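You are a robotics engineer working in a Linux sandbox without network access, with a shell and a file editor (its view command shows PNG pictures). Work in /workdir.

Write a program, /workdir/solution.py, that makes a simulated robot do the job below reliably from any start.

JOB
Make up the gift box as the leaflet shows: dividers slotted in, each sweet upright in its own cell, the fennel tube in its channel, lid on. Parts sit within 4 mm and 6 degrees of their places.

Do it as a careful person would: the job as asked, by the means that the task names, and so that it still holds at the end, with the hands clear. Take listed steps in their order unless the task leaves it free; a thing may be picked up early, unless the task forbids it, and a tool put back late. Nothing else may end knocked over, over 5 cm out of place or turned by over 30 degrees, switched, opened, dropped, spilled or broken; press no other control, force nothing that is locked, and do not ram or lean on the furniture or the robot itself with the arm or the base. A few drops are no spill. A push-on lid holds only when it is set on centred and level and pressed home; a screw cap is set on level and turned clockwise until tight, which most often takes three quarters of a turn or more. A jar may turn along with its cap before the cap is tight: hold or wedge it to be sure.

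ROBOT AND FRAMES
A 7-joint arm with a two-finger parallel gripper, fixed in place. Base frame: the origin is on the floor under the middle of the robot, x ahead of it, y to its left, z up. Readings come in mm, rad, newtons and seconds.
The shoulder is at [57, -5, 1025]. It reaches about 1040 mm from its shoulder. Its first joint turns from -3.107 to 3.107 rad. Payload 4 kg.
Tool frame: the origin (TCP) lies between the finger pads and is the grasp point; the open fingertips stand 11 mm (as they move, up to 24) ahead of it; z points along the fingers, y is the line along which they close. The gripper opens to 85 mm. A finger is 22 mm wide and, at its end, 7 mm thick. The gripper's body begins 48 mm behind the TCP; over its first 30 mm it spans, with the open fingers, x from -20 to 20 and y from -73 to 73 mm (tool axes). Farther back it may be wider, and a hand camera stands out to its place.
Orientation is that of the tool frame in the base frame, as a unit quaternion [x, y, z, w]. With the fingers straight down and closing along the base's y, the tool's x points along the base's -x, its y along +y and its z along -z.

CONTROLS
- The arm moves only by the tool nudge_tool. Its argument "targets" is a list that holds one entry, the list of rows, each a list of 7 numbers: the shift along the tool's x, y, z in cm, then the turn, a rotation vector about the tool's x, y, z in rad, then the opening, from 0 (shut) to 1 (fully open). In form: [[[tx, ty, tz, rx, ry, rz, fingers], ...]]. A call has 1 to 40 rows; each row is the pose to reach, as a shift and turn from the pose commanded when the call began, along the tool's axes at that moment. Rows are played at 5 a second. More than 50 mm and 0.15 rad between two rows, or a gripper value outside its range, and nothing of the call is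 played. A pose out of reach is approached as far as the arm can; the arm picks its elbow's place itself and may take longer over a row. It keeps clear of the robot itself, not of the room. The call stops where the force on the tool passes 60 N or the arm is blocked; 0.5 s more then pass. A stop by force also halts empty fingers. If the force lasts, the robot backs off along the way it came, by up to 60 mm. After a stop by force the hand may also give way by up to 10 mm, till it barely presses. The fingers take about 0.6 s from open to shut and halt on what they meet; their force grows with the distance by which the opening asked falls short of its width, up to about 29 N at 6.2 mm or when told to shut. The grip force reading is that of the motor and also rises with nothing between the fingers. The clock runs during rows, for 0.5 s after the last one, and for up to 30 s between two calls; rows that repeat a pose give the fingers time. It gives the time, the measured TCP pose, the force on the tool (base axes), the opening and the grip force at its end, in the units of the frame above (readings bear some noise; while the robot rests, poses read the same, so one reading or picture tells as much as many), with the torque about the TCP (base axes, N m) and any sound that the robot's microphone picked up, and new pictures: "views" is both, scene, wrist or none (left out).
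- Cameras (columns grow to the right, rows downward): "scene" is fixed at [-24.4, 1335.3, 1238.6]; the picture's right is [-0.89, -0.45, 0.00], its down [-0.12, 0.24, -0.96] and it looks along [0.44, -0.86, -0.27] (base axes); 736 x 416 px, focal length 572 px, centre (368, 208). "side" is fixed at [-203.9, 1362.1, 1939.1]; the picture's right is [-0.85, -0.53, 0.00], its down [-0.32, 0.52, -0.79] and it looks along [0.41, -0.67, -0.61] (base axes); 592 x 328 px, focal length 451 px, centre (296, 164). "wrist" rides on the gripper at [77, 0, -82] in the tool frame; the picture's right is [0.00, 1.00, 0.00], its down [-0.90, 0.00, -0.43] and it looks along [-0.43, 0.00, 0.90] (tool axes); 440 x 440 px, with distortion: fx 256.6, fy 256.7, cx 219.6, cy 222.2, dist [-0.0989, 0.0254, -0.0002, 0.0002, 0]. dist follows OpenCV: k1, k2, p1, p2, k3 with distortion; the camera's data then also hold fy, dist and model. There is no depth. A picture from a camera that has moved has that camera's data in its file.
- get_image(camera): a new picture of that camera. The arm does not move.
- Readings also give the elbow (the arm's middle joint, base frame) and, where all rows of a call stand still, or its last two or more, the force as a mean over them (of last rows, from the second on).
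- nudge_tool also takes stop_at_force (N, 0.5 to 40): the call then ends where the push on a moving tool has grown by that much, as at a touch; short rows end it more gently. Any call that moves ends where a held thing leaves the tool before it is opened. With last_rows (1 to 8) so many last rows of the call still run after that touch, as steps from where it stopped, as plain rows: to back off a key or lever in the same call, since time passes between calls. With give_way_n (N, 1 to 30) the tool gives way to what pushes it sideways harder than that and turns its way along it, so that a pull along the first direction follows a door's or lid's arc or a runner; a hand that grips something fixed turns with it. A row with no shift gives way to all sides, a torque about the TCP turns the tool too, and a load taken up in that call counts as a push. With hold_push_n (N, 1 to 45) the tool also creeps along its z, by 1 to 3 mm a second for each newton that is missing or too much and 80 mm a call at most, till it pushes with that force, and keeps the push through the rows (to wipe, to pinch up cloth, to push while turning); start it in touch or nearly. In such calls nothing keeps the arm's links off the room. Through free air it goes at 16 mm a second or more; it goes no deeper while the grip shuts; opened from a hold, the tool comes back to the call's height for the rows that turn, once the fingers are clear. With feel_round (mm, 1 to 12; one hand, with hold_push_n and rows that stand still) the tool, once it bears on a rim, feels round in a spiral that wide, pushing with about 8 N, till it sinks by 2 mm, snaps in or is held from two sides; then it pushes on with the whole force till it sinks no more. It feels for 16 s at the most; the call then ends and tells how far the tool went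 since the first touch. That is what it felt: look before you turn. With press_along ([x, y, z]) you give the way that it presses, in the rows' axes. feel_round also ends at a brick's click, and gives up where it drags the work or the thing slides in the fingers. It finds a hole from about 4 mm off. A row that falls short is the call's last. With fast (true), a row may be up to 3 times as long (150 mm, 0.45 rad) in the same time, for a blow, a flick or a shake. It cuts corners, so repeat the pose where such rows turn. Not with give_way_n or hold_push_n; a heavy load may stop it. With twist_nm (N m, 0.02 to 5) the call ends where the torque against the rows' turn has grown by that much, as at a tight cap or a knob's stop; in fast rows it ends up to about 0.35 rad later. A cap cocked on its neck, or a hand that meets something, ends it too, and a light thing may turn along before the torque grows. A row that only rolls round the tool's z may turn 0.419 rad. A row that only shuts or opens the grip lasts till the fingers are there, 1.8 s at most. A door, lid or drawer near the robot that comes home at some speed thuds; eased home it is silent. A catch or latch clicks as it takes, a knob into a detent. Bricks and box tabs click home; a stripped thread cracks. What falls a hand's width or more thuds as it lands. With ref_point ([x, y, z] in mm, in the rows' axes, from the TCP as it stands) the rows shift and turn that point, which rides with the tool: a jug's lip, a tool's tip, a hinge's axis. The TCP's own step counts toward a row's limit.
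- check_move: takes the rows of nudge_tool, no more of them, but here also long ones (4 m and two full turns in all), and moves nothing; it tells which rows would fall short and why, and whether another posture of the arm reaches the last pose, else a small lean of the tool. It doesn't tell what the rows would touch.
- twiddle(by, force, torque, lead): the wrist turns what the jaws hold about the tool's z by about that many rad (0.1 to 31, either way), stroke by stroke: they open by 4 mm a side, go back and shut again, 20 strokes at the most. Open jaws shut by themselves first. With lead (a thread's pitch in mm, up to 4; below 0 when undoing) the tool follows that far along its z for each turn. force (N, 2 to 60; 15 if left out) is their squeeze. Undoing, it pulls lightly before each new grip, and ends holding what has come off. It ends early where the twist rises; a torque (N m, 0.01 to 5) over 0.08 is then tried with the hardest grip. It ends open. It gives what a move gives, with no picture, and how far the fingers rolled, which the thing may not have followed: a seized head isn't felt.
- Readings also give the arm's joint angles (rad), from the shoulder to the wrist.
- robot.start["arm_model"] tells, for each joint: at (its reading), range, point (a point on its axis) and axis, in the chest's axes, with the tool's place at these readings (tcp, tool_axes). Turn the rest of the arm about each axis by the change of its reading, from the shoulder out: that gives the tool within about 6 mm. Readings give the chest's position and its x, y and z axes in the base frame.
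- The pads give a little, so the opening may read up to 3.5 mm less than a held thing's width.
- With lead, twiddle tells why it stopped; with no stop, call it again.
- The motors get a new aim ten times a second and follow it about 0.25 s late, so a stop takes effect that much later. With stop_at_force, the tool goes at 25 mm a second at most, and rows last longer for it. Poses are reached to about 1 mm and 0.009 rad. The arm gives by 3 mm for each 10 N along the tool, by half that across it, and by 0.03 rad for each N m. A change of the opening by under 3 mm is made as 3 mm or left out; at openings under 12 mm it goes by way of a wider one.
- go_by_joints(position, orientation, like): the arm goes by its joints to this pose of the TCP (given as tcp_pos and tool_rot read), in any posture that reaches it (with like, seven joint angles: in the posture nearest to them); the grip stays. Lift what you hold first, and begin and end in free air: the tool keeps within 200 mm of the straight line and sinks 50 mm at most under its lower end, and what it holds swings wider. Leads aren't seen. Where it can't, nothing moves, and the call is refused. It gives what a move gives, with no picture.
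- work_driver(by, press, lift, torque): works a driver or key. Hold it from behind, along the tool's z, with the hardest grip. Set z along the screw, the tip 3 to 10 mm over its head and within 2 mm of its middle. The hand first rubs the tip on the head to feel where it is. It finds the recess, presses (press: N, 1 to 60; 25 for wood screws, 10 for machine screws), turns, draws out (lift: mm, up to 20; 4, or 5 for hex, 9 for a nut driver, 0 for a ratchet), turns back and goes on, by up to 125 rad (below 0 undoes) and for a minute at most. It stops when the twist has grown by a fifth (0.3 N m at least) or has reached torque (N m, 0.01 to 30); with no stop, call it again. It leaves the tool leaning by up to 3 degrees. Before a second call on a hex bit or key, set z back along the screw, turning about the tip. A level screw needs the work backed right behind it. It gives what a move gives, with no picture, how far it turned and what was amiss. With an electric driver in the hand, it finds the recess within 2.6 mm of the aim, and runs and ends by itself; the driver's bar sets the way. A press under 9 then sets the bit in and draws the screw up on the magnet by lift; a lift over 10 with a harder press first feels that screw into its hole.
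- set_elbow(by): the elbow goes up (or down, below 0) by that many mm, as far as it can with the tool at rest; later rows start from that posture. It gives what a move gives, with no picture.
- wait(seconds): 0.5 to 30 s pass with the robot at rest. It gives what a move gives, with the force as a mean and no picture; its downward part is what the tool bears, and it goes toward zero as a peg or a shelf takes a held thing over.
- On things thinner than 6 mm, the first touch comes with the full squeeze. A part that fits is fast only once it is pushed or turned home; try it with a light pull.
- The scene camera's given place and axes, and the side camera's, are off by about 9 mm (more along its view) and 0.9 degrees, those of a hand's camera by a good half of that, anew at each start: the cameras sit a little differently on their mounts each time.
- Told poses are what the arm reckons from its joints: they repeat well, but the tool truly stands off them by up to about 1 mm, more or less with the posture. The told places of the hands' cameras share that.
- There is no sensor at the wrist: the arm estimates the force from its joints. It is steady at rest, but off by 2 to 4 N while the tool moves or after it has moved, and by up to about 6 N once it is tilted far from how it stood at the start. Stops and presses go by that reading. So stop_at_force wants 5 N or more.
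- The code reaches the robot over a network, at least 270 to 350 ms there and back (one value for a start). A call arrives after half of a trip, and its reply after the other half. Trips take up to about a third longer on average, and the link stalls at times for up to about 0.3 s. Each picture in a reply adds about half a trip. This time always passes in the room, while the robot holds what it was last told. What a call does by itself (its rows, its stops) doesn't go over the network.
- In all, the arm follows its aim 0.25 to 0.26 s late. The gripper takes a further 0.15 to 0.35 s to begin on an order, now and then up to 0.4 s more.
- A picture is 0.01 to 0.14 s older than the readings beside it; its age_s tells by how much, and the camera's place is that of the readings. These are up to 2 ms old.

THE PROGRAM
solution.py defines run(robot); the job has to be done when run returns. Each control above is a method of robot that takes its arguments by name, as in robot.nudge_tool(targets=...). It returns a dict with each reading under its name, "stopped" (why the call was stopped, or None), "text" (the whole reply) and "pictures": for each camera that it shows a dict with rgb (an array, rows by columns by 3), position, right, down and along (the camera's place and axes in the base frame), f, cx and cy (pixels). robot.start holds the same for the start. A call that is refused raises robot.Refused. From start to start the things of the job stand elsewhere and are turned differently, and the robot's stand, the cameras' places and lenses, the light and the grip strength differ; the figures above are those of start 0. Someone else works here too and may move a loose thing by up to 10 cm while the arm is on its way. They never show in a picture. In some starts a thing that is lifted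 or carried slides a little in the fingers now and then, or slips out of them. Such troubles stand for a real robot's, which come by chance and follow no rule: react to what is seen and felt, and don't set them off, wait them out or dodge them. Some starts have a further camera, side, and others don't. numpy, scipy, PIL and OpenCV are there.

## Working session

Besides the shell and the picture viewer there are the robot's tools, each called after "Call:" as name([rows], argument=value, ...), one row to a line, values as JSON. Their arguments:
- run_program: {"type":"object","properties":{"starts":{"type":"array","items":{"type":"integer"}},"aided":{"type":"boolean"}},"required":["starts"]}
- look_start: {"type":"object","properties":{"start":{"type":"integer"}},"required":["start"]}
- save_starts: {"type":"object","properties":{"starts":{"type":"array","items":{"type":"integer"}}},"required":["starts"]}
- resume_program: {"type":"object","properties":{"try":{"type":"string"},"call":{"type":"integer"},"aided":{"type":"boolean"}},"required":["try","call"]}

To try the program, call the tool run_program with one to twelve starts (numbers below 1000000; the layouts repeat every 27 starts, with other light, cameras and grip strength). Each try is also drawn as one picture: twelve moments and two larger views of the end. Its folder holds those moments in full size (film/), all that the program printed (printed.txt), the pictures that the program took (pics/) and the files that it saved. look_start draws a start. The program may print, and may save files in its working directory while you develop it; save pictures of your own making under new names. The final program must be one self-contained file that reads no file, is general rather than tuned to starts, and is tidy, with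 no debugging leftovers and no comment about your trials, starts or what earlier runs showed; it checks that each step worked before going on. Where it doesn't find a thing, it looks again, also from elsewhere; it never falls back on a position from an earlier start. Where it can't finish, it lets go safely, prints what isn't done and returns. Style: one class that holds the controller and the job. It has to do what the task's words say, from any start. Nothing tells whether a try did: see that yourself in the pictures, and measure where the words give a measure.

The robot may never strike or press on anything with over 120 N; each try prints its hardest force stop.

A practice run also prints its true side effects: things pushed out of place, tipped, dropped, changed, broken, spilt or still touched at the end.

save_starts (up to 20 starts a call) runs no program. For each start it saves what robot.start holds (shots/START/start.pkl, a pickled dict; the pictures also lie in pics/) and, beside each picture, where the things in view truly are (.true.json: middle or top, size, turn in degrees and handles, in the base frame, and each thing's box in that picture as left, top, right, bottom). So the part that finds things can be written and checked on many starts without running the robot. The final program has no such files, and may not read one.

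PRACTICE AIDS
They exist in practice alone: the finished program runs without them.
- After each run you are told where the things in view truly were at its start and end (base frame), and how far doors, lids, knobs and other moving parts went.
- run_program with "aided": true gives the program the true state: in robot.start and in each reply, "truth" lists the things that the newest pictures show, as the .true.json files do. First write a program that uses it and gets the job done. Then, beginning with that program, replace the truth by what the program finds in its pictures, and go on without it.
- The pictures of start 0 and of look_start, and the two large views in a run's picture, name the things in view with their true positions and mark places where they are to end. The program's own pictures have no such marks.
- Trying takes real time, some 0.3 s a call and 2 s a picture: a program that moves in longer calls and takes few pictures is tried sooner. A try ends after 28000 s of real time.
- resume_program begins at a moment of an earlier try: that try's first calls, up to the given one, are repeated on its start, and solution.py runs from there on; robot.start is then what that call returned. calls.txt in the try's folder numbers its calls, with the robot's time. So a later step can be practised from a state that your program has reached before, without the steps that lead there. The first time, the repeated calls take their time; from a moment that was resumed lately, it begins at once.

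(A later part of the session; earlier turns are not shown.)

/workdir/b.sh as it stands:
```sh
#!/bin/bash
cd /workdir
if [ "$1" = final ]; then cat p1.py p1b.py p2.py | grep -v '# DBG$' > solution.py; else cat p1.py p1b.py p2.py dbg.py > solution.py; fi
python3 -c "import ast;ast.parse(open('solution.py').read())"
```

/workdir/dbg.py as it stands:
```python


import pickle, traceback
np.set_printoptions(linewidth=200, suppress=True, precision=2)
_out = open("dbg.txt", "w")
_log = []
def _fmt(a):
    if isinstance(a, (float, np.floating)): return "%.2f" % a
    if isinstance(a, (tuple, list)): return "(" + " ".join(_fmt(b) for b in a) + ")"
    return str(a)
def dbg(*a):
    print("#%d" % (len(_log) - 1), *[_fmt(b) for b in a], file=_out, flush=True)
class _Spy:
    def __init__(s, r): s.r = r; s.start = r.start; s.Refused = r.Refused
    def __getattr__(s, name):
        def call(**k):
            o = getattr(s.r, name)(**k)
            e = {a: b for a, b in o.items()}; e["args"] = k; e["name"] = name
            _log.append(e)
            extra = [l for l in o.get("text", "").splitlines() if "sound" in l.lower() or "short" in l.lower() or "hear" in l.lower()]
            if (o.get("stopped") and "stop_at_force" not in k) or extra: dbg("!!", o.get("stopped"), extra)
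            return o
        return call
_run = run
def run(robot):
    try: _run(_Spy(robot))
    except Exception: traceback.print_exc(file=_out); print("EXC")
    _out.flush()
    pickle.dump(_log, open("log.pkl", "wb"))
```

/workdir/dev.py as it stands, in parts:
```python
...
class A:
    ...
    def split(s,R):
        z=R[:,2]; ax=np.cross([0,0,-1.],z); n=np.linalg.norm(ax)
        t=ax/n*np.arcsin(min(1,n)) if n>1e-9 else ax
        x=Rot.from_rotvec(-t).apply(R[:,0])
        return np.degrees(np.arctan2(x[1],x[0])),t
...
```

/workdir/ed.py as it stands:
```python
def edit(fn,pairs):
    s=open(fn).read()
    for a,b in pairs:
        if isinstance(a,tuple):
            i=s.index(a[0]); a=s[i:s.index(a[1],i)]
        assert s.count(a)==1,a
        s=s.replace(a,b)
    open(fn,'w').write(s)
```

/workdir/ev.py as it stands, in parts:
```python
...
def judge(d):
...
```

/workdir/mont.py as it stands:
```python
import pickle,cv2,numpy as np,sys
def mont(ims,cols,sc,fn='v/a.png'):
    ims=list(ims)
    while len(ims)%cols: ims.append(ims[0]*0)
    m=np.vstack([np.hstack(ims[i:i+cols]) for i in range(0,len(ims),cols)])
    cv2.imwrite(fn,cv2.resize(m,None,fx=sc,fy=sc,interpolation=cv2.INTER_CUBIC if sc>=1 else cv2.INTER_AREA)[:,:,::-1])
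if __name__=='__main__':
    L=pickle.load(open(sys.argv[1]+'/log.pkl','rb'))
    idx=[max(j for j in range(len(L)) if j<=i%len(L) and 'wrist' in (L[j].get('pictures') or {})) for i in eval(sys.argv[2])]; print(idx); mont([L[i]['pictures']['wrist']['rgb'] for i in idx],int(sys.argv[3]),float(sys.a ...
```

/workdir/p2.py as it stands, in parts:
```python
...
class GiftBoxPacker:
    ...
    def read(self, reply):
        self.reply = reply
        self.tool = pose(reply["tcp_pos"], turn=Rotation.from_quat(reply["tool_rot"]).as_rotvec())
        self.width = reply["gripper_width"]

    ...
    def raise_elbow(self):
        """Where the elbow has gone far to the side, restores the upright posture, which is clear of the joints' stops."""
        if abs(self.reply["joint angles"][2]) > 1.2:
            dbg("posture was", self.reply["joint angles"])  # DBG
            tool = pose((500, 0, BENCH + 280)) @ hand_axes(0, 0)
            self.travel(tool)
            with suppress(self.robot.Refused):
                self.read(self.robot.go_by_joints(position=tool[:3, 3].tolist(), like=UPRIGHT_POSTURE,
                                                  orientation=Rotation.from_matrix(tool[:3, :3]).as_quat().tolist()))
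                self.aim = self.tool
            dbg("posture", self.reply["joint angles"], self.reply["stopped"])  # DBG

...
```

```bash
cd /workdir && grep -v "lower\|  box\|trace\|notches\|held" runs/058_start3009/dbg.txt | head -60; cat runs/058_start3009/printed.txt
```

```text
#3 find box 0.96 [673.4 108.7] 96.00
#3 gains [0.98 1.   1.03]
#4 find box 0.97 [673.4 111.2] 96.00
#10 calib (6 0.00 [ 1.21 -1.17 -0.71] [0.06 0.29 0.35] 0.14)
#11 find box 0.96 [675.9 106.2] 96.00
#12 box [675.75 106.27 760.  ] -85.13 0.66 114
#13 rack [[  1.     0.06   0.   688.88]
 [ -0.06   1.     0.   310.57]
 [  0.     0.     1.   768.  ]
 [  0.     0.     0.     1.  ]]
#14 RESCUE divider [-0.17 -0.33  0.  ]
#16 find divider 1.32 [693.49 379.16] 176.00
#19   fallen divider 1.11 [690.94 380.51 767.29] [177.61   0.61  90.61] (0.03 0.69)
#20 find lid 0.80 [709.18 493.  ] 3.00
#21   divider plan (46.74 0 30 81.00 24 0.00 -1.74 30.67)
#21   divider plan (103.85 0 30 -81.00 36 8.00 -11.48 41.29)
#21   divider plan (34.93 0 30 0.00 12 0.00 -1.00 32.98)
#21   divider plan (12.80 0 30 64.80 36 0.00 6.47 28.95)
#21   divider plan (2.52 0 30 -48.60 0 0.00 7.00 39.34)
#21   drag [70.  0.  0.] [ 4.79  7.   27.26] 1.93
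#31   slide (1.50 1.60 2.00 2.20 2.10 4.00)
#34 RESCUE divider [-0.19  0.17  0.  ]
#36 find divider 1.33 [627.32 381.35] 0.00
#39   fallen divider 1.21 [625.03 382.41 769.  ] [ -2.56   0.32 -89.17] (0.67 0.01)
#40 find lid 0.80 [709.18 493.  ] 3.00
#41   divider plan (3.35 0 30 -64.80 0 0.00 7.00 40.16)
#44   gripped 20.00 17.70
#52 find divider 1.36 [582.4  313.68] 86.00
#55   fallen divider 1.19 [583.22 312.29 765.21] [86.69 -0.04 69.93] (0.91 0.02)
#58   pushed (1.20 1.50 2.70) None
#62 find divider 1.36 [560.4  349.68] 86.00
#65   fallen divider 1.20 [560.25 355.05 761.97] [87.47 -0.26 84.55] (0.72 0.01)
#66 find lid 0.80 [706.68 493.  ] 3.00
#67   divider plan (10.50 0 30 0.00 0 0.00 1.67 52.11)
#72   gripped 0.00 24.00
#73 LOST divider [560.  354.4 901.7] 0.00 0.00
#74 RESCUE divider [ 0.1  -0.09  0.  ]
#76 find divider 1.36 [560.49 357.6 ] 86.00
#79   fallen divider 1.21 [560.27 355.22 761.58] [87.51 -0.24 85.31] (0.73 0.02)
#80 find lid 0.81 [709.18 493.  ] 3.00
#81   divider plan (14.41 0 30 32.40 0 0.00 1.42 49.82)
#84   gripped 20.00 16.10
#86 LOST divider [589.8 343.9 888.9] 13.20 17.50
#89 RESCUE divider [-0.23  0.21  0.  ]
#91 find divider 1.36 [572.27 307.81] 86.00
#94   fallen divider 1.25 [573.6  312.44 761.66] [86.15 -0.16 85.12] (0.81 0.01)
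#94   divider plan (17.89 0 30 81.00 0 0.00 1.46 118.35)
#97   gripped 20.00 17.10
#105 find divider 1.36 [584.27 309.81] 86.00
#108   fallen divider 1.15 [585.2  311.32 764.81] [86.78 -0.16 65.56] (0.66 0.02)
#111   pushed (-1.10 1.30 -1.20) None
#115 find divider 1.16 [586.27 311.81] 86.00
#118   fallen divider 0.20 [586.8  311.27 768.77] [86.51  0.56 -0.  ] (0.59 0.12)
```

Call:
resume_program(try="048_start3009", call=52)

```text
start 3009: the program ran to its end; ended at 755 s after 188 calls; force stops 0; side effects: none; picture: runs/059_start3009/film.png
truly, at the start (base frame, mm): open gift box middle [676.0, 106.0, 777.0], turned -85.0 degrees; long divider middle [693.0, 359.0, 778.0], turned -4.0 degrees; long divider middle [691.0, 334.0, 778.0], turned -4.0 degrees; short divider middle [690.0, 309.0, 778.0], turned -4.0 degrees; short divider middle [688.0, 284.0, 778.0], turned -4.0 degrees; short divider middle [686.0, 259.0, 778.0], turned -4.0 degrees; gift box lid middle [708.0, 491.0, 786.0], turned 4.0 degrees; orange laddu middle [594.0, -98.0, 778.0], turned -88.0 degrees; orange laddu middle [596.0, -162.0, 778.0], turned -88.0 degrees; orange laddu middle [598.0, -226.0, 778.0], turned -88.0 degrees; pistachio barfi middle [646.0, -96.0, 778.0], turned -88.0 degrees; pistachio barfi middle [648.0, -160.0, 778.0], turned -88.0 degrees; pistachio barfi middle [650.0, -224.0, 778.0], turned -88.0 degrees; brown peda middle [698.0, -95.0, 778.0], turned -88.0 degrees; brown peda middle [700.0, -159.0, 778.0], turned -88.0 degrees; brown peda middle [702.0, -223.0, 778.0], turned -88.0 degrees
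truly, at the end (base frame, mm): open gift box middle [676.0, 106.0, 777.0], turned -85.0 degrees; long divider middle [642.0, 103.0, 774.0], turned -85.0 degrees; long divider middle [688.0, 107.0, 774.0], turned 95.0 degrees; short divider middle [662.0, 151.0, 774.0], turned 5.0 degrees; short divider middle [665.0, 105.0, 774.0], turned 5.0 degrees; short divider middle [669.0, 59.0, 774.0], turned 5.0 degrees; gift box lid middle [702.0, 486.0, 786.0], turned 6.0 degrees; orange laddu middle [594.0, -98.0, 778.0], turned -88.0 degrees; orange laddu middle [596.0, -162.0, 778.0], turned -88.0 degrees; orange laddu middle [598.0, -226.0, 778.0], turned -88.0 degrees; pistachio barfi middle [646.0, -96.0, 778.0], turned -88.0 degrees; pistachio barfi middle [648.0, -160.0, 778.0], turned -88.0 degrees; pistachio barfi middle [650.0, -224.0, 778.0], turned -88.0 degrees; brown peda middle [698.0, -95.0, 778.0], turned -88.0 degrees; brown peda middle [700.0, -159.0, 778.0], turned -88.0 degrees; brown peda middle [702.0, -223.0, 778.0], turned -88.0 degrees
```

```bash
cd /workdir && cp p1.py p1_v5.py && cp p2.py p2_v5.py && ./b.sh final && awk 'length>120{print FILENAME": "FNR": "length}' solution.py; grep -n "dbg\|DBG\|traceback\|_out\b" solution.py; python3 -m pyflakes solution.py 2>&1 | head; wc solution.py; sed -n 1,110p solution.py
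```

```text
solution.py: 1064: 122
822:    standing_out = ramp(background / (layer + 1e-3), 0.9, 0.6) * (0.7 if material == "white" else 1)
823:    return (like * (1 + standing_out) - 1) * view.free
python3.13: No module named pyflakes
  2065  12817 102864 solution.py
"""Make up the gift box as the leaflet shows: dividers, sweets, fennel tube, lid.

Lengths are in mm and angles in rad. A pose is a 4 x 4 matrix in the base frame.
The box's frame has its origin in the middle of its underside, x along its long
side and y toward the channel.
"""
from contextlib import suppress
from functools import lru_cache
from itertools import product
from types import SimpleNamespace

import cv2
import numpy as np
from scipy.ndimage import gaussian_filter1d, minimum_filter1d
from scipy.optimize import least_squares
from scipy.spatial.transform import Rotation

DEG = np.pi / 180

# The workplace and the parts.
BENCH = 760.0
BOARD = BENCH + 8
TRAY = BENCH + 4
BOX_HALF = np.array([95.0, 83.0])
BOX_HEIGHT = 35.0
CARD = 3.0
CARD_TINT = np.array([1.17, 1.0, 0.745])
CHANNEL_WALL_Y = 59.5
CHANNEL_Y = 70.5
DIVIDER_HEIGHT = 20.0
FLOOR = 4.0
GRID_TOP = FLOOR + DIVIDER_HEIGHT
LONG, SHORT = 182.0, 136.0
NOTCHES = {LONG: (-46, 0, 46), SHORT: (-23, 23)}
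RACK_ROWS = (50, 25, 0, -25, -50)
BOARD_SIDE, BOARD_END = 100.0, -65.0
BESIDE_BOARD = 17.0
SWEET_WIDTH, SWEET_HEIGHT = 35.0, 28.0
SWEET_GRIPPED_AT = 9.5
SWEET_SEEN_AT = {"laddu": 14.5, "barfi": 17.0, "peda": 19.0, "pink": 19.0}
TUBE_LENGTH, TUBE_WIDTH, TUBE_CAP = 116.0, 15.5, 15.0
TUBE_OUTLINE = np.array(list(product((-1, 1), repeat=3))) * [TUBE_LENGTH, TUBE_WIDTH, TUBE_WIDTH] / 2
LID_HALF = np.array([99.5, 87.5])
LID_HEIGHT = 18.3
LID_ON = BOX_HEIGHT + 2.5
RIBBON_HALF = 8.0
BOW_HEIGHT = 22.0

# The leaflet: where the dividers go (length, x, y, yaw) and the rows of sweets, from the channel on.
DIVIDERS = ((LONG, 0, 12, 0), (LONG, 0, -34, 0),
            (SHORT, -46, -11, 90 * DEG), (SHORT, 0, -11, 90 * DEG), (SHORT, 46, -11, 90 * DEG))
CELL_X = (-69, -23, 23, 69)
ROWS = ((35, ("laddu", "barfi", "peda", "pink")),
        (-11, ("pink", "laddu", "barfi", "peda")),
        (-57, ("peda", "pink", "laddu", "barfi")))
CELLS = [(kind, (x, y)) for y, kinds in ROWS for x, kind in zip(CELL_X, kinds)]

# The arm and the hand.
SHOULDER = np.array([60.0, 0.0, 1025.0])
WRIST_TO_TCP = 310.0
STRETCH = (250.0, 716.0)
UPRIGHT_POSTURE = [0.0, 0.35, 0.0, 1.5, 0.0, 1.3, 0.0]
CAMERA_IN_TOOL = np.array([77.0, 0.0, -82.0])
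FULL_OPENING = 85.0
TRAVEL_HEIGHT = BENCH + 110
CARRY_HEIGHT = BENCH + BOX_HEIGHT + 8
SURVEY_SPOTS = ((540, 170), (540, -110), (540, 470))
SEARCH_SHIFTS = ((0, 0, 0), (0, -110, 0), (0, 110, 0), (-100, 0, 0), (100, 0, 0))
CASTS = np.array([(1, 1, 1), (1.12, 1, 0.92), (0.88, 1, 1.08)])
ROLLS = np.arange(-20, 21, 2) * DEG
FALLEN_PITCHES = np.array([-20, -10, 0, 12, 24]) * DEG
RIGHTING_PITCHES = np.array([12, 25, 35, 45, 55, 63]) * DEG
SWEET_SCORE = 0.68
BROAD_PATCH = np.ones((45, 45), np.uint8)
TRIES = 4


# ---------------------------------------------------------------- geometry

def best_of(entries):
    """The entry that begins with the highest score."""
    return max(entries, key=lambda entry: entry[0])


def cheapest(entries):
    """The entry that begins with the lowest cost."""
    return min(entries, key=lambda entry: entry[0])


def wrap(angle, period=2 * np.pi):
    return (angle + period / 2) % period - period / 2


def pose(xyz=(0, 0, 0), yaw=0.0, turn=None):
    """A pose from a place and either a yaw or a rotation vector."""
    result = np.eye(4)
    result[:3, :3] = Rotation.from_rotvec([0, 0, yaw] if turn is None else turn).as_matrix()
    result[:3, 3] = xyz
    return result


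def inverse(frame):
    return np.linalg.inv(frame)


def apply(frame, points):
    return np.asarray(points, float) @ frame[:3, :3].T + frame[:3, 3]


def yaw_of(frame):
```

```bash
cd /workdir && python3 - <<'E'
from ed import edit
edit("p2.py", [('"""Where the elbow has gone far to the side, restores the upright posture, which is clear of the joints\' stops."""', '"""Where the elbow has gone far to the side, restores the upright posture, clear of the joints\' stops."""')])
E
./b.sh final && awk 'length>120{print FILENAME": "FNR": "length}' solution.py
python3 - <<'E'
import ast,re
src=open('/workdir/solution.py').read()
t=ast.parse(src)
names=set()
for n in ast.walk(t):
    if isinstance(n,(ast.FunctionDef,ast.ClassDef)): names.add(n.name)
for n in t.body:
    if isinstance(n,ast.Assign):
        for x in ast.walk(n.targets[0]):
            if isinstance(x,ast.Name): names.add(x.id)
    if isinstance(n,(ast.Import,ast.ImportFrom)):
        for a in n.names: names.add(a.asname or a.name)
for n in sorted(names):
    if len(re.findall(r'\b'+n+r'\b',src))<2: print("unused",n)
# unused locals
for f in ast.walk(t):
    if isinstance(f,ast.FunctionDef):
        st={x.id for x in ast.walk(f) if isinstance(x,ast.Name) and isinstance(x.ctx,ast.Store)}
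        ld={x.id for x in ast.walk(f) if isinstance(x,ast.Name) and isinstance(x.ctx,ast.Load)}
        u=[s for s in st-ld if s!='_']
        a=[x.arg for x in f.args.args if x.arg not in ld and x.arg!='self']
        if u or a: print(f.name,u,a)
E
cp solution.py final_v2.py
cat > judge.py <<'E'
"""usage: paste the 'truly, at the end' lines into a file; judge.py file"""
import re,sys,numpy as np
CELL_X=(-69,-23,23,69)
ROWS=((35,("laddu","barfi","peda","pink")),(-11,("pink","laddu","barfi","peda")),(-57,("peda","pink","laddu","barfi")))
for line in open(sys.argv[1]):
    T=[(m[1].strip(),np.array(eval(m[2])),float(m[3])) for m in re.finditer(r'([a-z ]+) middle (\[[^\]]*\]), turned (-?[\d.]+)',line)]
    if not T: print(line.strip()[:80]); continue
    box=[t for t in T if 'box' in t[0] and 'lid' not in t[0]][0]
    a=np.radians(box[2]);R=np.array([[np.cos(a),np.sin(a)],[-np.sin(a),np.cos(a)]])
    for n,p,y in T:
        q=R@(p-box[1])[:2]; print("  ",n,q.round(1),p[2],(y-box[2]+45)%90-45)
E
ls runs/048_start3001; cat runs/048_start3001/calls.txt | tail -3
```

```text
unused __init__
calls.txt
film
film.png
pics
printed.txt
solution.py
356 904.9 s nudge_tool
357 906.6 s nudge_tool
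358 909.1 s nudge_tool
```

Call:
run_program(starts=[3011,3012,3013,3014,3015,3016,3017,3018,3019,3020])

```text
start 3011: the program ran to its end; ended at 908 s after 346 calls; force stops 0; side effects: none; picture: runs/060_start3011/film.png
truly, at the start (base frame, mm): open gift box middle [592.0, 105.0, 777.0], turned 104.0 degrees; long divider middle [524.0, 353.0, 778.0], turned -1.0 degrees; long divider middle [524.0, 328.0, 778.0], turned -1.0 degrees; short divider middle [523.0, 303.0, 778.0], turned -1.0 degrees; short divider middle [523.0, 278.0, 778.0], turned -1.0 degrees; short divider middle [523.0, 253.0, 778.0], turned -1.0 degrees; gift box lid middle [489.0, 533.0, 785.0], turned 93.0 degrees; orange laddu middle [450.0, -126.0, 778.0], turned -88.0 degrees; orange laddu middle [452.0, -190.0, 778.0], turned -88.0 degrees; orange laddu middle [454.0, -254.0, 778.0], turned -88.0 degrees; pistachio barfi middle [502.0, -125.0, 778.0], turned -88.0 degrees; pistachio barfi middle [504.0, -189.0, 778.0], turned -88.0 degrees; pistachio barfi middle [506.0, -253.0, 778.0], turned -88.0 degrees; brown peda middle [554.0, -123.0, 778.0], turned -88.0 degrees; brown peda middle [556.0, -187.0, 778.0], turned -88.0 degrees; brown peda middle [558.0, -251.0, 778.0], turned -88.0 degrees
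truly, at the end (base frame, mm): open gift box middle [593.0, 105.0, 777.0], turned 104.0 degrees; long divider middle [581.0, 102.0, 774.0], turned -76.0 degrees; long divider middle [625.0, 113.0, 774.0], turned -76.0 degrees; short divider middle [615.0, 63.0, 774.0], turned 15.0 degrees; short divider middle [603.0, 108.0, 774.0], turned 14.0 degrees; short divider middle [592.0, 153.0, 774.0], turned 14.0 degrees; gift box lid middle [594.0, 105.0, 797.0], turned 104.0 degrees; orange laddu middle [609.0, 86.0, 778.0], turned -53.0 degrees; orange laddu middle [576.0, 31.0, 778.0], turned -136.0 degrees; orange laddu middle [641.0, 142.0, 778.0], turned -48.0 degrees; pistachio barfi middle [564.0, 74.0, 778.0], turned -75.0 degrees; pistachio barfi middle [598.0, 129.0, 778.0], turned -76.0 degrees; pistachio barfi middle [631.0, 186.0, 778.0], turned -75.0 degrees; brown peda middle [663.0, 53.0, 778.0], turned -69.0 degrees; brown peda middle [585.0, 174.0, 778.0], turned 31.0 degrees; brown peda middle [553.0, 119.0, 778.0], turned -54.0 degrees
The gift box is made up.

start 3012: the program ran to its end; ended at 847 s after 335 calls; force stops 0; side effects: none; picture: runs/060_start3012/film.png
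truly, at the start (base frame, mm): open gift box middle [639.0, 111.0, 777.0], turned -83.0 degrees; long divider middle [608.0, 360.0, 778.0], turned 0.0 degrees; long divider middle [608.0, 335.0, 778.0], turned 0.0 degrees; short divider middle [608.0, 310.0, 778.0], turned 0.0 degrees; short divider middle [608.0, 285.0, 778.0], turned 0.0 degrees; short divider middle [608.0, 260.0, 778.0], turned 0.0 degrees; gift box lid middle [595.0, 488.0, 786.0], turned -171.0 degrees; orange laddu middle [504.0, -89.0, 778.0], turned -88.0 degrees; orange laddu middle [506.0, -153.0, 778.0], turned -88.0 degrees; orange laddu middle [508.0, -217.0, 778.0], turned -88.0 degrees; pistachio barfi middle [556.0, -88.0, 778.0], turned -88.0 degrees; pistachio barfi middle [558.0, -152.0, 778.0], turned -88.0 degrees; pistachio barfi middle [560.0, -216.0, 778.0], turned -88.0 degrees; brown peda middle [608.0, -86.0, 778.0], turned -88.0 degrees; brown peda middle [610.0, -150.0, 778.0], turned -88.0 degrees; brown peda middle [612.0, -214.0, 778.0], turned -88.0 degrees
truly, at the end (base frame, mm): open gift box middle [639.0, 111.0, 777.0], turned -83.0 degrees; long divider middle [651.0, 113.0, 774.0], turned 97.0 degrees; long divider middle [605.0, 107.0, 774.0], turned 97.0 degrees; short divider middle [622.0, 156.0, 774.0], turned 7.0 degrees; short divider middle [628.0, 109.0, 774.0], turned 7.0 degrees; short divider middle [633.0, 64.0, 774.0], turned 7.0 degrees; gift box lid middle [640.0, 112.0, 797.0], turned 97.0 degrees; orange laddu middle [625.0, 133.0, 778.0], turned -73.0 degrees; orange laddu middle [665.0, 183.0, 778.0], turned 20.0 degrees; orange laddu middle [585.0, 81.0, 778.0], turned -47.0 degrees; pistachio barfi middle [591.0, 36.0, 778.0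], turned -82.0 degrees; pistachio barfi middle [670.0, 138.0, 778.0], turned -82.0 degrees; pistachio barfi middle [630.0, 87.0, 778.0], turned -83.0 degrees; brown peda middle [573.0, 171.0, 778.0], turned -70.0 degrees; brown peda middle [675.0, 92.0, 778.0], turned -65.0 degrees; brown peda middle [636.0, 41.0, 778.0], turned -152.0 degrees
The gift box is made up.

start 3013: the program ran to its end; ended at 1022 s after 393 calls; force stops 0; side effects: none; picture: runs/060_start3013/film.png
truly, at the start (base frame, mm): open gift box middle [618.0, 135.0, 777.0], turned 3.0 degrees; long divider middle [600.0, 363.0, 778.0], turned 0.0 degrees; long divider middle [600.0, 338.0, 778.0], turned 0.0 degrees; short divider middle [600.0, 313.0, 778.0], turned 0.0 degrees; short divider middle [600.0, 288.0, 778.0], turned 0.0 degrees; short divider middle [600.0, 263.0, 778.0], turned 0.0 degrees; gift box lid middle [599.0, 486.0, 786.0], turned -90.0 degrees; orange laddu middle [499.0, -96.0, 778.0], turned -90.0 degrees; orange laddu middle [499.0, -160.0, 778.0], turned -90.0 degrees; orange laddu middle [499.0, -224.0, 778.0], turned -90.0 degrees; pistachio barfi middle [551.0, -96.0, 778.0], turned -90.0 degrees; pistachio barfi middle [551.0, -160.0, 778.0], turned -90.0 degrees; pistachio barfi middle [551.0, -224.0, 778.0], turned -90.0 degrees; brown peda middle [603.0, -97.0, 778.0], turned -90.0 degrees; brown peda middle [603.0, -161.0, 778.0], turned -90.0 degrees; brown peda middle [603.0, -225.0, 778.0], turned -90.0 degrees
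truly, at the end (base frame, mm): open gift box middle [618.0, 135.0, 777.0], turned 3.0 degrees; long divider middle [617.0, 147.0, 774.0], turned 3.0 degrees; long divider middle [620.0, 101.0, 774.0], turned 3.0 degrees; short divider middle [572.0, 122.0, 774.0], turned 93.0 degrees; short divider middle [618.0, 124.0, 774.0], turned 93.0 degrees; short divider middle [665.0, 127.0, 774.0], turned 93.0 degrees; gift box lid middle [619.0, 135.0, 797.0], turned -177.0 degrees; orange laddu middle [644.0, 82.0, 778.0], turned 14.0 degrees; orange laddu middle [547.0, 167.0, 778.0], turned -73.0 degrees; orange laddu middle [595.0, 123.0, 778.0], turned -57.0 degrees; pistachio barfi middle [641.0, 125.0, 778.0], turned -86.0 degrees; pistachio barfi middle [594.0, 168.0, 778.0], turned -86.0 degrees; pistachio barfi middle [689.0, 83.0, 778.0], turned -89.0 degrees; brown peda middle [554.0, 75.0, 778.0], turned -72.0 degrees; brown peda middle [688.0, 127.0, 778.0], turned -72.0 degrees; brown peda middle [639.0, 169.0, 778.0], turned -60.0 degrees
The gift box is made up.

start 3014: the program ran to its end; ended at 885 s after 361 calls; force stops 0; side effects: none; picture: runs/060_start3014/film.png
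truly, at the start (base frame, mm): open gift box middle [633.0, 166.0, 777.0], turned 111.0 degrees; long divider middle [568.0, 424.0, 778.0], turned -1.0 degrees; long divider middle [568.0, 399.0, 778.0], turned -1.0 degrees; short divider middle [567.0, 374.0, 778.0], turned -1.0 degrees; short divider middle [567.0, 349.0, 778.0], turned -1.0 degrees; short divider middle [566.0, 324.0, 778.0], turned -1.0 degrees; gift box lid middle [598.0, 561.0, 786.0], turned -170.0 degrees; orange laddu middle [499.0, -41.0, 778.0], turned -83.0 degrees; orange laddu middle [507.0, -105.0, 778.0], turned -83.0 degrees; orange laddu middle [515.0, -168.0, 778.0], turned -83.0 degrees; pistachio barfi middle [550.0, -35.0, 778.0], turned -83.0 degrees; pistachio barfi middle [558.0, -98.0, 778.0], turned -83.0 degrees; pistachio barfi middle [566.0, -162.0, 778.0], turned -83.0 degrees; brown peda middle [602.0, -28.0, 778.0], turned -83.0 degrees; brown peda middle [610.0, -92.0, 778.0], turned -83.0 degrees; brown peda middle [618.0, -155.0, 778.0], turned -83.0 degrees
truly, at the end (base frame, mm): open gift box middle [633.0, 166.0, 777.0], turned 111.0 degrees; long divider middle [622.0, 162.0, 774.0], turned -69.0 degrees; long divider middle [665.0, 178.0, 774.0], turned -69.0 degrees; short divider middle [660.0, 127.0, 774.0], turned 21.0 degrees; short divider middle [643.0, 170.0, 774.0], turned 21.0 degrees; short divider middle [627.0, 213.0, 774.0], turned 21.0 degrees; gift box lid middle [633.0, 166.0, 797.0], turned 111.0 degrees; orange laddu middle [652.0, 148.0, 778.0], turned -58.0 degrees; orange laddu middle [624.0, 90.0, 778.0], turned -139.0 degrees; orange laddu middle [678.0, 209.0, 778.0], turned -33.0 degrees; pistachio barfi middle [661.0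, 250.0, 778.0], turned -69.0 degrees; pistachio barfi middle [608.0, 133.0, 778.0], turned -68.0 degrees; pistachio barfi middle [635.0, 191.0, 778.0], turned -68.0 degrees; brown peda middle [710.0, 122.0, 778.0], turned -54.0 degrees; brown peda middle [592.0, 176.0, 778.0], turned -47.0 degrees; brown peda middle [617.0, 234.0, 778.0], turned 32.0 degrees
The gift box is made up.

start 3015: the program ran to its end; ended at 884 s after 360 calls; force stops 0; side effects: none; picture: runs/060_start3015/film.png
truly, at the start (base frame, mm): open gift box middle [632.0, 176.0, 777.0], turned -13.0 degrees; long divider middle [629.0, 464.0, 778.0], turned -1.0 degrees; long divider middle [628.0, 439.0, 778.0], turned -1.0 degrees; short divider middle [628.0, 414.0, 778.0], turned -1.0 degrees; short divider middle [628.0, 389.0, 778.0], turned -1.0 degrees; short divider middle [628.0, 364.0, 778.0], turned -1.0 degrees; gift box lid middle [688.0, 653.0, 785.0], turned 95.0 degrees; orange laddu middle [550.0, -11.0, 778.0], turned -90.0 degrees; orange laddu middle [549.0, -75.0, 778.0], turned -90.0 degrees; orange laddu middle [549.0, -139.0, 778.0], turned -90.0 degrees; pistachio barfi middle [602.0, -11.0, 778.0], turned -90.0 degrees; pistachio barfi middle [601.0, -75.0, 778.0], turned -90.0 degrees; pistachio barfi middle [601.0, -139.0, 778.0], turned -90.0 degrees; brown peda middle [654.0, -11.0, 778.0], turned -90.0 degrees; brown peda middle [653.0, -75.0, 778.0], turned -90.0 degrees; brown peda middle [653.0, -139.0, 778.0], turned -90.0 degrees
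truly, at the end (base frame, mm): open gift box middle [632.0, 176.0, 777.0], turned -13.0 degrees; long divider middle [635.0, 188.0, 774.0], turned -13.0 degrees; long divider middle [625.0, 143.0, 774.0], turned -13.0 degrees; short divider middle [585.0, 175.0, 774.0], turned 77.0 degrees; short divider middle [630.0, 166.0, 774.0], turned 78.0 degrees; short divider middle [675.0, 155.0, 774.0], turned 77.0 degrees; gift box lid middle [633.0, 176.0, 797.0], turned -13.0 degrees; orange laddu middle [641.0, 116.0, 778.0], turned -21.0 degrees; orange laddu middle [607.0, 172.0, 778.0], turned -92.0 degrees; orange laddu middle [572.0, 224.0, 778.0], turned -88.0 degrees; pistachio barfi middle [651.0, 160.0, 778.0], turned -102.0 degrees; pistachio barfi middle [616.0, 215.0, 778.0], turned -103.0 degrees; pistachio barfi middle [685.0, 107.0, 778.0], turned -102.0 degrees; brown peda middle [553.0, 138.0, 778.0], turned -109.0 degrees; brown peda middle [695.0, 151.0, 778.0], turned -88.0 degrees; brown peda middle [660.0, 204.0, 778.0], turned -88.0 degrees
The gift box is made up.

start 3016: the program ran to its end; ended at 980 s after 398 calls; force stops 0; side effects: none; picture: runs/060_start3016/film.png
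truly, at the start (base frame, mm): open gift box middle [630.0, 67.0, 777.0], turned 100.0 degrees; long divider middle [570.0, 320.0, 778.0], turned 0.0 degrees; long divider middle [570.0, 295.0, 778.0], turned 0.0 degrees; short divider middle [570.0, 270.0, 778.0], turned 0.0 degrees; short divider middle [570.0, 245.0, 778.0], turned 0.0 degrees; short divider middle [570.0, 220.0, 778.0], turned 0.0 degrees; gift box lid middle [608.0, 448.0, 786.0], turned -13.0 degrees; orange laddu middle [496.0, -132.0, 778.0], turned -82.0 degrees; orange laddu middle [505.0, -195.0, 778.0], turned -82.0 degrees; orange laddu middle [514.0, -259.0, 778.0], turned -82.0 degrees; pistachio barfi middle [548.0, -125.0, 778.0], turned -82.0 degrees; pistachio barfi middle [557.0, -188.0, 778.0], turned -82.0 degrees; pistachio barfi middle [566.0, -252.0, 778.0], turned -82.0 degrees; brown peda middle [599.0, -118.0, 778.0], turned -82.0 degrees; brown peda middle [608.0, -181.0, 778.0], turned -82.0 degrees; brown peda middle [617.0, -244.0, 778.0], turned -82.0 degrees
truly, at the end (base frame, mm): open gift box middle [631.0, 67.0, 777.0], turned 100.0 degrees; long divider middle [619.0, 65.0, 774.0], turned -80.0 degrees; long divider middle [664.0, 73.0, 774.0], turned -80.0 degrees; short divider middle [649.0, 23.0, 774.0], turned 10.0 degrees; short divider middle [642.0, 69.0, 774.0], turned 10.0 degrees; short divider middle [633.0, 114.0, 774.0], turned 10.0 degrees; gift box lid middle [631.0, 67.0, 797.0], turned -80.0 degrees; orange laddu middle [645.0, 48.0, 778.0], turned -46.0 degrees; orange laddu middle [608.0, -7.0, 778.0], turned -134.0 degrees; orange laddu middle [681.0, 100.0, 778.0], turned -42.0 degrees; pistachio barfi middle [601.0, 38.0, 778.0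], turned -79.0 degrees; pistachio barfi middle [637.0, 93.0, 778.0], turned -80.0 degrees; pistachio barfi middle [673.0, 146.0, 778.0], turned -82.0 degrees; brown peda middle [592.0, 84.0, 778.0], turned -60.0 degrees; brown peda middle [627.0, 137.0, 778.0], turned 33.0 degrees; brown peda middle [697.0, 9.0, 778.0], turned -40.0 degrees
The gift box is made up.

start 3017: the program ran to its end; ended at 875 s after 359 calls; force stops 0; side effects: none; picture: runs/060_start3017/film.png
truly, at the start (base frame, mm): open gift box middle [587.0, 50.0, 777.0], turned 17.0 degrees; long divider middle [565.0, 320.0, 778.0], turned -1.0 degrees; long divider middle [564.0, 295.0, 778.0], turned -1.0 degrees; short divider middle [564.0, 270.0, 778.0], turned -1.0 degrees; short divider middle [563.0, 245.0, 778.0], turned -1.0 degrees; short divider middle [563.0, 220.0, 778.0], turned -1.0 degrees; gift box lid middle [585.0, 462.0, 786.0], turned 82.0 degrees; orange laddu middle [511.0, -146.0, 778.0], turned -95.0 degrees; orange laddu middle [505.0, -209.0, 778.0], turned -95.0 degrees; orange laddu middle [500.0, -273.0, 778.0], turned -95.0 degrees; pistachio barfi middle [563.0, -150.0, 778.0], turned -95.0 degrees; pistachio barfi middle [557.0, -214.0, 778.0], turned -95.0 degrees; pistachio barfi middle [552.0, -278.0, 778.0], turned -95.0 degrees; brown peda middle [614.0, -155.0, 778.0], turned -95.0 degrees; brown peda middle [609.0, -218.0, 778.0], turned -95.0 degrees; brown peda middle [604.0, -282.0, 778.0], turned -95.0 degrees
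truly, at the end (base frame, mm): open gift box middle [587.0, 50.0, 777.0], turned 17.0 degrees; long divider middle [583.0, 62.0, 774.0], turned 17.0 degrees; long divider middle [597.0, 17.0, 774.0], turned 17.0 degrees; short divider middle [546.0, 26.0, 774.0], turned -73.0 degrees; short divider middle [590.0, 40.0, 774.0], turned -73.0 degrees; short divider middle [635.0, 53.0, 774.0], turned -73.0 degrees; gift box lid middle [587.0, 50.0, 797.0], turned 17.0 degrees; orange laddu middle [511.0, 62.0, 778.0], turned -65.0 degrees; orange laddu middle [568.0, 33.0, 778.0], turned -45.0 degrees; orange laddu middle [625.0, 4.0, 778.0], turned -133.0 degrees; pistachio barfi middle [668.0, 17.0, 778.0], turned -73.0 degrees; pistachio barfi middle [611.0, 46.0, 778.0], turned -73.0 degrees; pistachio barfi middle [554.0, 77.0, 778.0], turned -73.0 degrees; brown peda middle [537.0, -23.0, 778.0], turned -53.0 degrees; brown peda middle [655.0, 60.0, 778.0], turned -50.0 degrees; brown peda middle [597.0, 89.0, 778.0], turned -55.0 degrees
The gift box is made up.

start 3018: the program ran to its end; ended at 940 s after 367 calls; force stops 0; side effects: none; picture: runs/060_start3018/film.png
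truly, at the start (base frame, mm): open gift box middle [595.0, 83.0, 777.0], turned -42.0 degrees; long divider middle [629.0, 355.0, 778.0], turned 3.0 degrees; long divider middle [630.0, 330.0, 778.0], turned 3.0 degrees; short divider middle [631.0, 305.0, 778.0], turned 3.0 degrees; short divider middle [632.0, 280.0, 778.0], turned 3.0 degrees; short divider middle [634.0, 255.0, 778.0], turned 3.0 degrees; gift box lid middle [623.0, 478.0, 786.0], turned -87.0 degrees; orange laddu middle [507.0, -122.0, 778.0], turned -93.0 degrees; orange laddu middle [503.0, -186.0, 778.0], turned -93.0 degrees; orange laddu middle [499.0, -250.0, 778.0], turned -93.0 degrees; pistachio barfi middle [558.0, -125.0, 778.0], turned -93.0 degrees; pistachio barfi middle [555.0, -189.0, 778.0], turned -93.0 degrees; pistachio barfi middle [551.0, -253.0, 778.0], turned -93.0 degrees; brown peda middle [610.0, -128.0, 778.0], turned -93.0 degrees; brown peda middle [607.0, -192.0, 778.0], turned -93.0 degrees; brown peda middle [603.0, -256.0, 778.0], turned -93.0 degrees
truly, at the end (base frame, mm): open gift box middle [595.0, 82.0, 777.0], turned -41.0 degrees; long divider middle [603.0, 91.0, 774.0], turned -41.0 degrees; long divider middle [573.0, 56.0, 774.0], turned -41.0 degrees; short divider middle [553.0, 104.0, 774.0], turned 49.0 degrees; short divider middle [588.0, 74.0, 774.0], turned 48.0 degrees; short divider middle [622.0, 43.0, 774.0], turned 49.0 degrees; gift box lid middle [595.0, 82.0, 797.0], turned -42.0 degrees; orange laddu middle [570.0, 90.0, 778.0], turned -31.0 degrees; orange laddu middle [573.0, 24.0, 778.0], turned -17.0 degrees; orange laddu middle [566.0, 153.0, 778.0], turned -103.0 degrees; pistachio barfi middle [604.0, 57.0, 778.0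], turned -42.0 degrees; pistachio barfi middle [601.0, 124.0, 778.0], turned -41.0 degrees; pistachio barfi middle [609.0, -5.0, 778.0], turned -131.0 degrees; brown peda middle [634.0, 94.0, 778.0], turned -28.0 degrees; brown peda middle [637.0, 27.0, 778.0], turned -113.0 degrees; brown peda middle [505.0, 84.0, 778.0], turned -20.0 degrees
The gift box is made up.

start 3019: the program ran to its end; ended at 1147 s after 469 calls; force stops 0; side effects: none; picture: runs/060_start3019/film.png
truly, at the start (base frame, mm): open gift box middle [721.0, 197.0, 777.0], turned 157.0 degrees; long divider middle [663.0, 464.0, 778.0], turned 0.0 degrees; long divider middle [663.0, 439.0, 778.0], turned 0.0 degrees; short divider middle [662.0, 414.0, 778.0], turned 0.0 degrees; short divider middle [662.0, 389.0, 778.0], turned 0.0 degrees; short divider middle [662.0, 364.0, 778.0], turned 0.0 degrees; gift box lid middle [696.0, 613.0, 786.0], turned -79.0 degrees; orange laddu middle [598.0, -3.0, 778.0], turned -88.0 degrees; orange laddu middle [600.0, -67.0, 778.0], turned -88.0 degrees; orange laddu middle [602.0, -130.0, 778.0], turned -88.0 degrees; pistachio barfi middle [650.0, -1.0, 778.0], turned -88.0 degrees; pistachio barfi middle [652.0, -65.0, 778.0], turned -88.0 degrees; pistachio barfi middle [654.0, -129.0, 778.0], turned -88.0 degrees; brown peda middle [702.0, 1.0, 778.0], turned -88.0 degrees; brown peda middle [704.0, -63.0, 778.0], turned -88.0 degrees; brown peda middle [706.0, -127.0, 778.0], turned -88.0 degrees
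truly, at the end (base frame, mm): open gift box middle [721.0, 197.0, 777.0], turned 157.0 degrees; long divider middle [716.0, 185.0, 774.0], turned -23.0 degrees; long divider middle [734.0, 228.0, 774.0], turned -23.0 degrees; short divider middle [768.0, 188.0, 774.0], turned 67.0 degrees; short divider middle [726.0, 206.0, 774.0], turned 67.0 degrees; short divider middle [683.0, 225.0, 774.0], turned 67.0 degrees; gift box lid middle [696.0, 614.0, 786.0], turned -79.0 degrees; orange laddu middle [770.0, 139.0, 778.0], turned -113.0 degrees; orange laddu middle [600.0, -67.0, 778.0], turned -88.0 degrees; orange laddu middle [748.0, 200.0, 778.0], turned -100.0 degrees; pistachio barfi middle [650.0, -1.0, 778.0], turned -88.0 degrees; pistachio barfi middle [704.0, 217.0, 778.0], turned -112.0 degrees; pistachio barfi middle [728.0, 156.0, 778.0], turned -112.0 degrees; brown peda middle [661.0, 233.0, 778.0], turned -108.0 degrees; brown peda middle [686.0, 173.0, 778.0], turned -103.0 degrees; brown peda middle [813.0, 225.0, 778.0], turned -105.0 degrees
Stopped: several tries failed. Not done: putting the sweets in their cells; laying the fennel tube in its channel; putting the lid on.

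start 3020: the program ran to its end; ended at 803 s after 304 calls; force stops 0; side effects: none; picture: runs/060_start3020/film.png
truly, at the start (base frame, mm): open gift box middle [689.0, 241.0, 777.0], turned -111.0 degrees; long divider middle [606.0, 502.0, 778.0], turned -2.0 degrees; long divider middle [605.0, 477.0, 778.0], turned -2.0 degrees; short divider middle [605.0, 452.0, 778.0], turned -2.0 degrees; short divider middle [604.0, 427.0, 778.0], turned -2.0 degrees; short divider middle [603.0, 402.0, 778.0], turned -2.0 degrees; gift box lid middle [613.0, 666.0, 786.0], turned 103.0 degrees; orange laddu middle [550.0, 52.0, 778.0], turned -92.0 degrees; orange laddu middle [549.0, -12.0, 778.0], turned -92.0 degrees; orange laddu middle [546.0, -96.0, 778.0], turned -102.0 degrees; pistachio barfi middle [602.0, 50.0, 778.0], turned -92.0 degrees; pistachio barfi middle [601.0, -14.0, 778.0], turned -92.0 degrees; pistachio barfi middle [599.0, -78.0, 778.0], turned -92.0 degrees; brown peda middle [654.0, 49.0, 778.0], turned -92.0 degrees; brown peda middle [653.0, -15.0, 778.0], turned -92.0 degrees; brown peda middle [651.0, -79.0, 778.0], turned -92.0 degrees
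truly, at the end (base frame, mm): open gift box middle [691.0, 242.0, 777.0], turned -111.0 degrees; long divider middle [702.0, 237.0, 774.0], turned 69.0 degrees; long divider middle [659.0, 254.0, 774.0], turned 69.0 degrees; short divider middle [697.0, 289.0, 774.0], turned -21.0 degrees; short divider middle [680.0, 246.0, 774.0], turned -21.0 degrees; short divider middle [664.0, 202.0, 774.0], turned -21.0 degrees; gift box lid middle [692.0, 242.0, 797.0], turned 69.0 degrees; orange laddu middle [629.0, 240.0, 778.0], turned -126.0 degrees; orange laddu middle [748.0, 293.0, 778.0], turned -12.0 degrees; orange laddu middle [688.0, 267.0, 778.0], turned -113.0 degrees; pistachio barfi middle [613.0, 197.0, 778.0], turned -111.0 degrees; pistachio barfi middle [671.0, 224.0, 778.0], turned -110.0 degrees; pistachio barfi middle [731.0, 249.0, 778.0], turned -110.0 degrees; brown peda middle [661.0, 327.0, 778.0], turned -25.0 degrees; brown peda middle [716.0, 207.0, 778.0], turned -112.0 degrees; brown peda middle [656.0, 180.0, 778.0], turned -6.0 degrees
The gift box is made up.
```

```bash
cd /workdir && cat > judge.py <<'E'
import sys,numpy as np
CELL_X=(-69,-23,23,69)
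ROWS=((35,("laddu","barfi","peda","pink")),(-11,("pink","laddu","barfi","peda")),(-57,("peda","pink","laddu","barfi")))
# line: start | box x y yaw | lid x y | 3 laddu x y | 3 barfi x y yaw | 3 peda x y
for line in sys.stdin:
    p=[np.array(s.split(),float) for s in line.split('|')]
    if len(p)<6: continue
    b=p[1];a=np.radians(b[2]);R=np.array([[np.cos(a),np.sin(a)],[-np.sin(a),np.cos(a)]])
    errs=[]
    for kind,v in (("laddu",p[3].reshape(3,2)),("barfi",p[4].reshape(3,3)),("peda",p[5].reshape(3,2))):
        cells=np.array([(x,y) for y,k in ROWS for x,kk in zip(CELL_X,k) if kk==kind])
        errs+=[np.linalg.norm(cells-R@(s[:2]-b[:2]),axis=1).min() for s in v]
    yaw=(p[4].reshape(3,3)[:,2]-b[2]+45)%90-45
    print(int(p[0][0]),"max off %.1f"%max(errs),"barfi yaw",yaw,"lid %.1f"%np.linalg.norm(p[2]-b[:2]))
E
python3 judge.py <<'E'
3011|593 105 104|594 105|609 86 576 31 641 142|564 74 -75 598 129 -76 631 186 -75|663 53 585 174 553 119
3012|639 111 -83|640 112|625 133 665 183 585 81|591 36 -82 670 138 -82 630 87 -83|573 171 675 92 636 41
3013|618 135 3|619 135|644 82 547 167 595 123|641 125 -86 594 168 -86 689 83 -89|554 75 688 127 639 169
3014|633 166 111|633 166|652 148 624 90 678 209|661 250 -69 608 133 -68 635 191 -68|710 122 592 176 617 234
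3015|632 176 -13|633 176|641 116 607 172 572 224|651 160 -102 616 215 -103 685 107 -102|553 138 695 151 660 204
3016|631 67 100|631 67|645 48 608 -7 681 100|601 38 -79 637 93 -80 673 146 -82|592 84 627 137 697 9
3017|587 50 17|587 50|511 62 568 33 625 4|668 17 -73 611 46 -73 554 77 -73|537 -23 655 60 597 89
3018|595 82 -41|595 82|570 90 573 24 566 153|604 57 -42 601 124 -41 609 -5 -131|634 94 637 27 505 84
3020|691 242 -111|692 242|629 240 748 293 688 267|613 197 -111 671 224 -110 731 249 -110|661 327 716 207 656 180
E
ls runs/060_start3019/pics | tail -30 | tr '\n' ' '; tail -3 runs/060_start3019/calls.txt; cat pm.py
```

```text
3011 max off 2.3 barfi yaw [1. 0. 1.] lid 1.0
3012 max off 1.8 barfi yaw [1. 1. 0.] lid 1.4
3013 max off 2.7 barfi yaw [ 1.  1. -2.] lid 1.0
3014 max off 1.6 barfi yaw [0. 1. 1.] lid 0.0
3015 max off 2.5 barfi yaw [1. 0. 1.] lid 1.0
3016 max off 2.9 barfi yaw [ 1.  0. -2.] lid 0.0
3017 max off 2.1 barfi yaw [0. 0. 0.] lid 0.0
3018 max off 3.2 barfi yaw [-1.  0.  0.] lid 0.0
3020 max off 2.1 barfi yaw [0. 1. 1.] lid 1.0
323_wrist.json 323_wrist.png 336_wrist.json 336_wrist.png 352_wrist.json 352_wrist.png 366_wrist.json 366_wrist.png 382_wrist.json 382_wrist.png 397_wrist.json 397_wrist.png 410_wrist.json 410_wrist.png 424_wrist.json 424_wrist.png 438_wrist.json 438_wrist.png 451_wrist.json 451_wrist.png 466_wrist.json 466_wrist.png 479_wrist.json 479_wrist.png 493_wrist.json 493_wrist.png 506_wrist.json 506_wrist.png 521_wrist.json 521_wrist.png 467 1139.7 s nudge_tool
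468 1144.7 s nudge_tool
469 1146.4 s nudge_tool
import sys,glob,cv2,numpy as np
from mont import mont
fs=sorted(glob.glob(sys.argv[1]+'/pics/*_wrist.png'),key=lambda f:int(f.split('/')[-1].split('_')[0]))
sel=eval('fs'+sys.argv[2]); print([f.split('/')[-1][:3] for f in sel])
mont([cv2.imread(f)[:,:,::-1] for f in sel],int(sys.argv[3]),float(sys.argv[4]))
```

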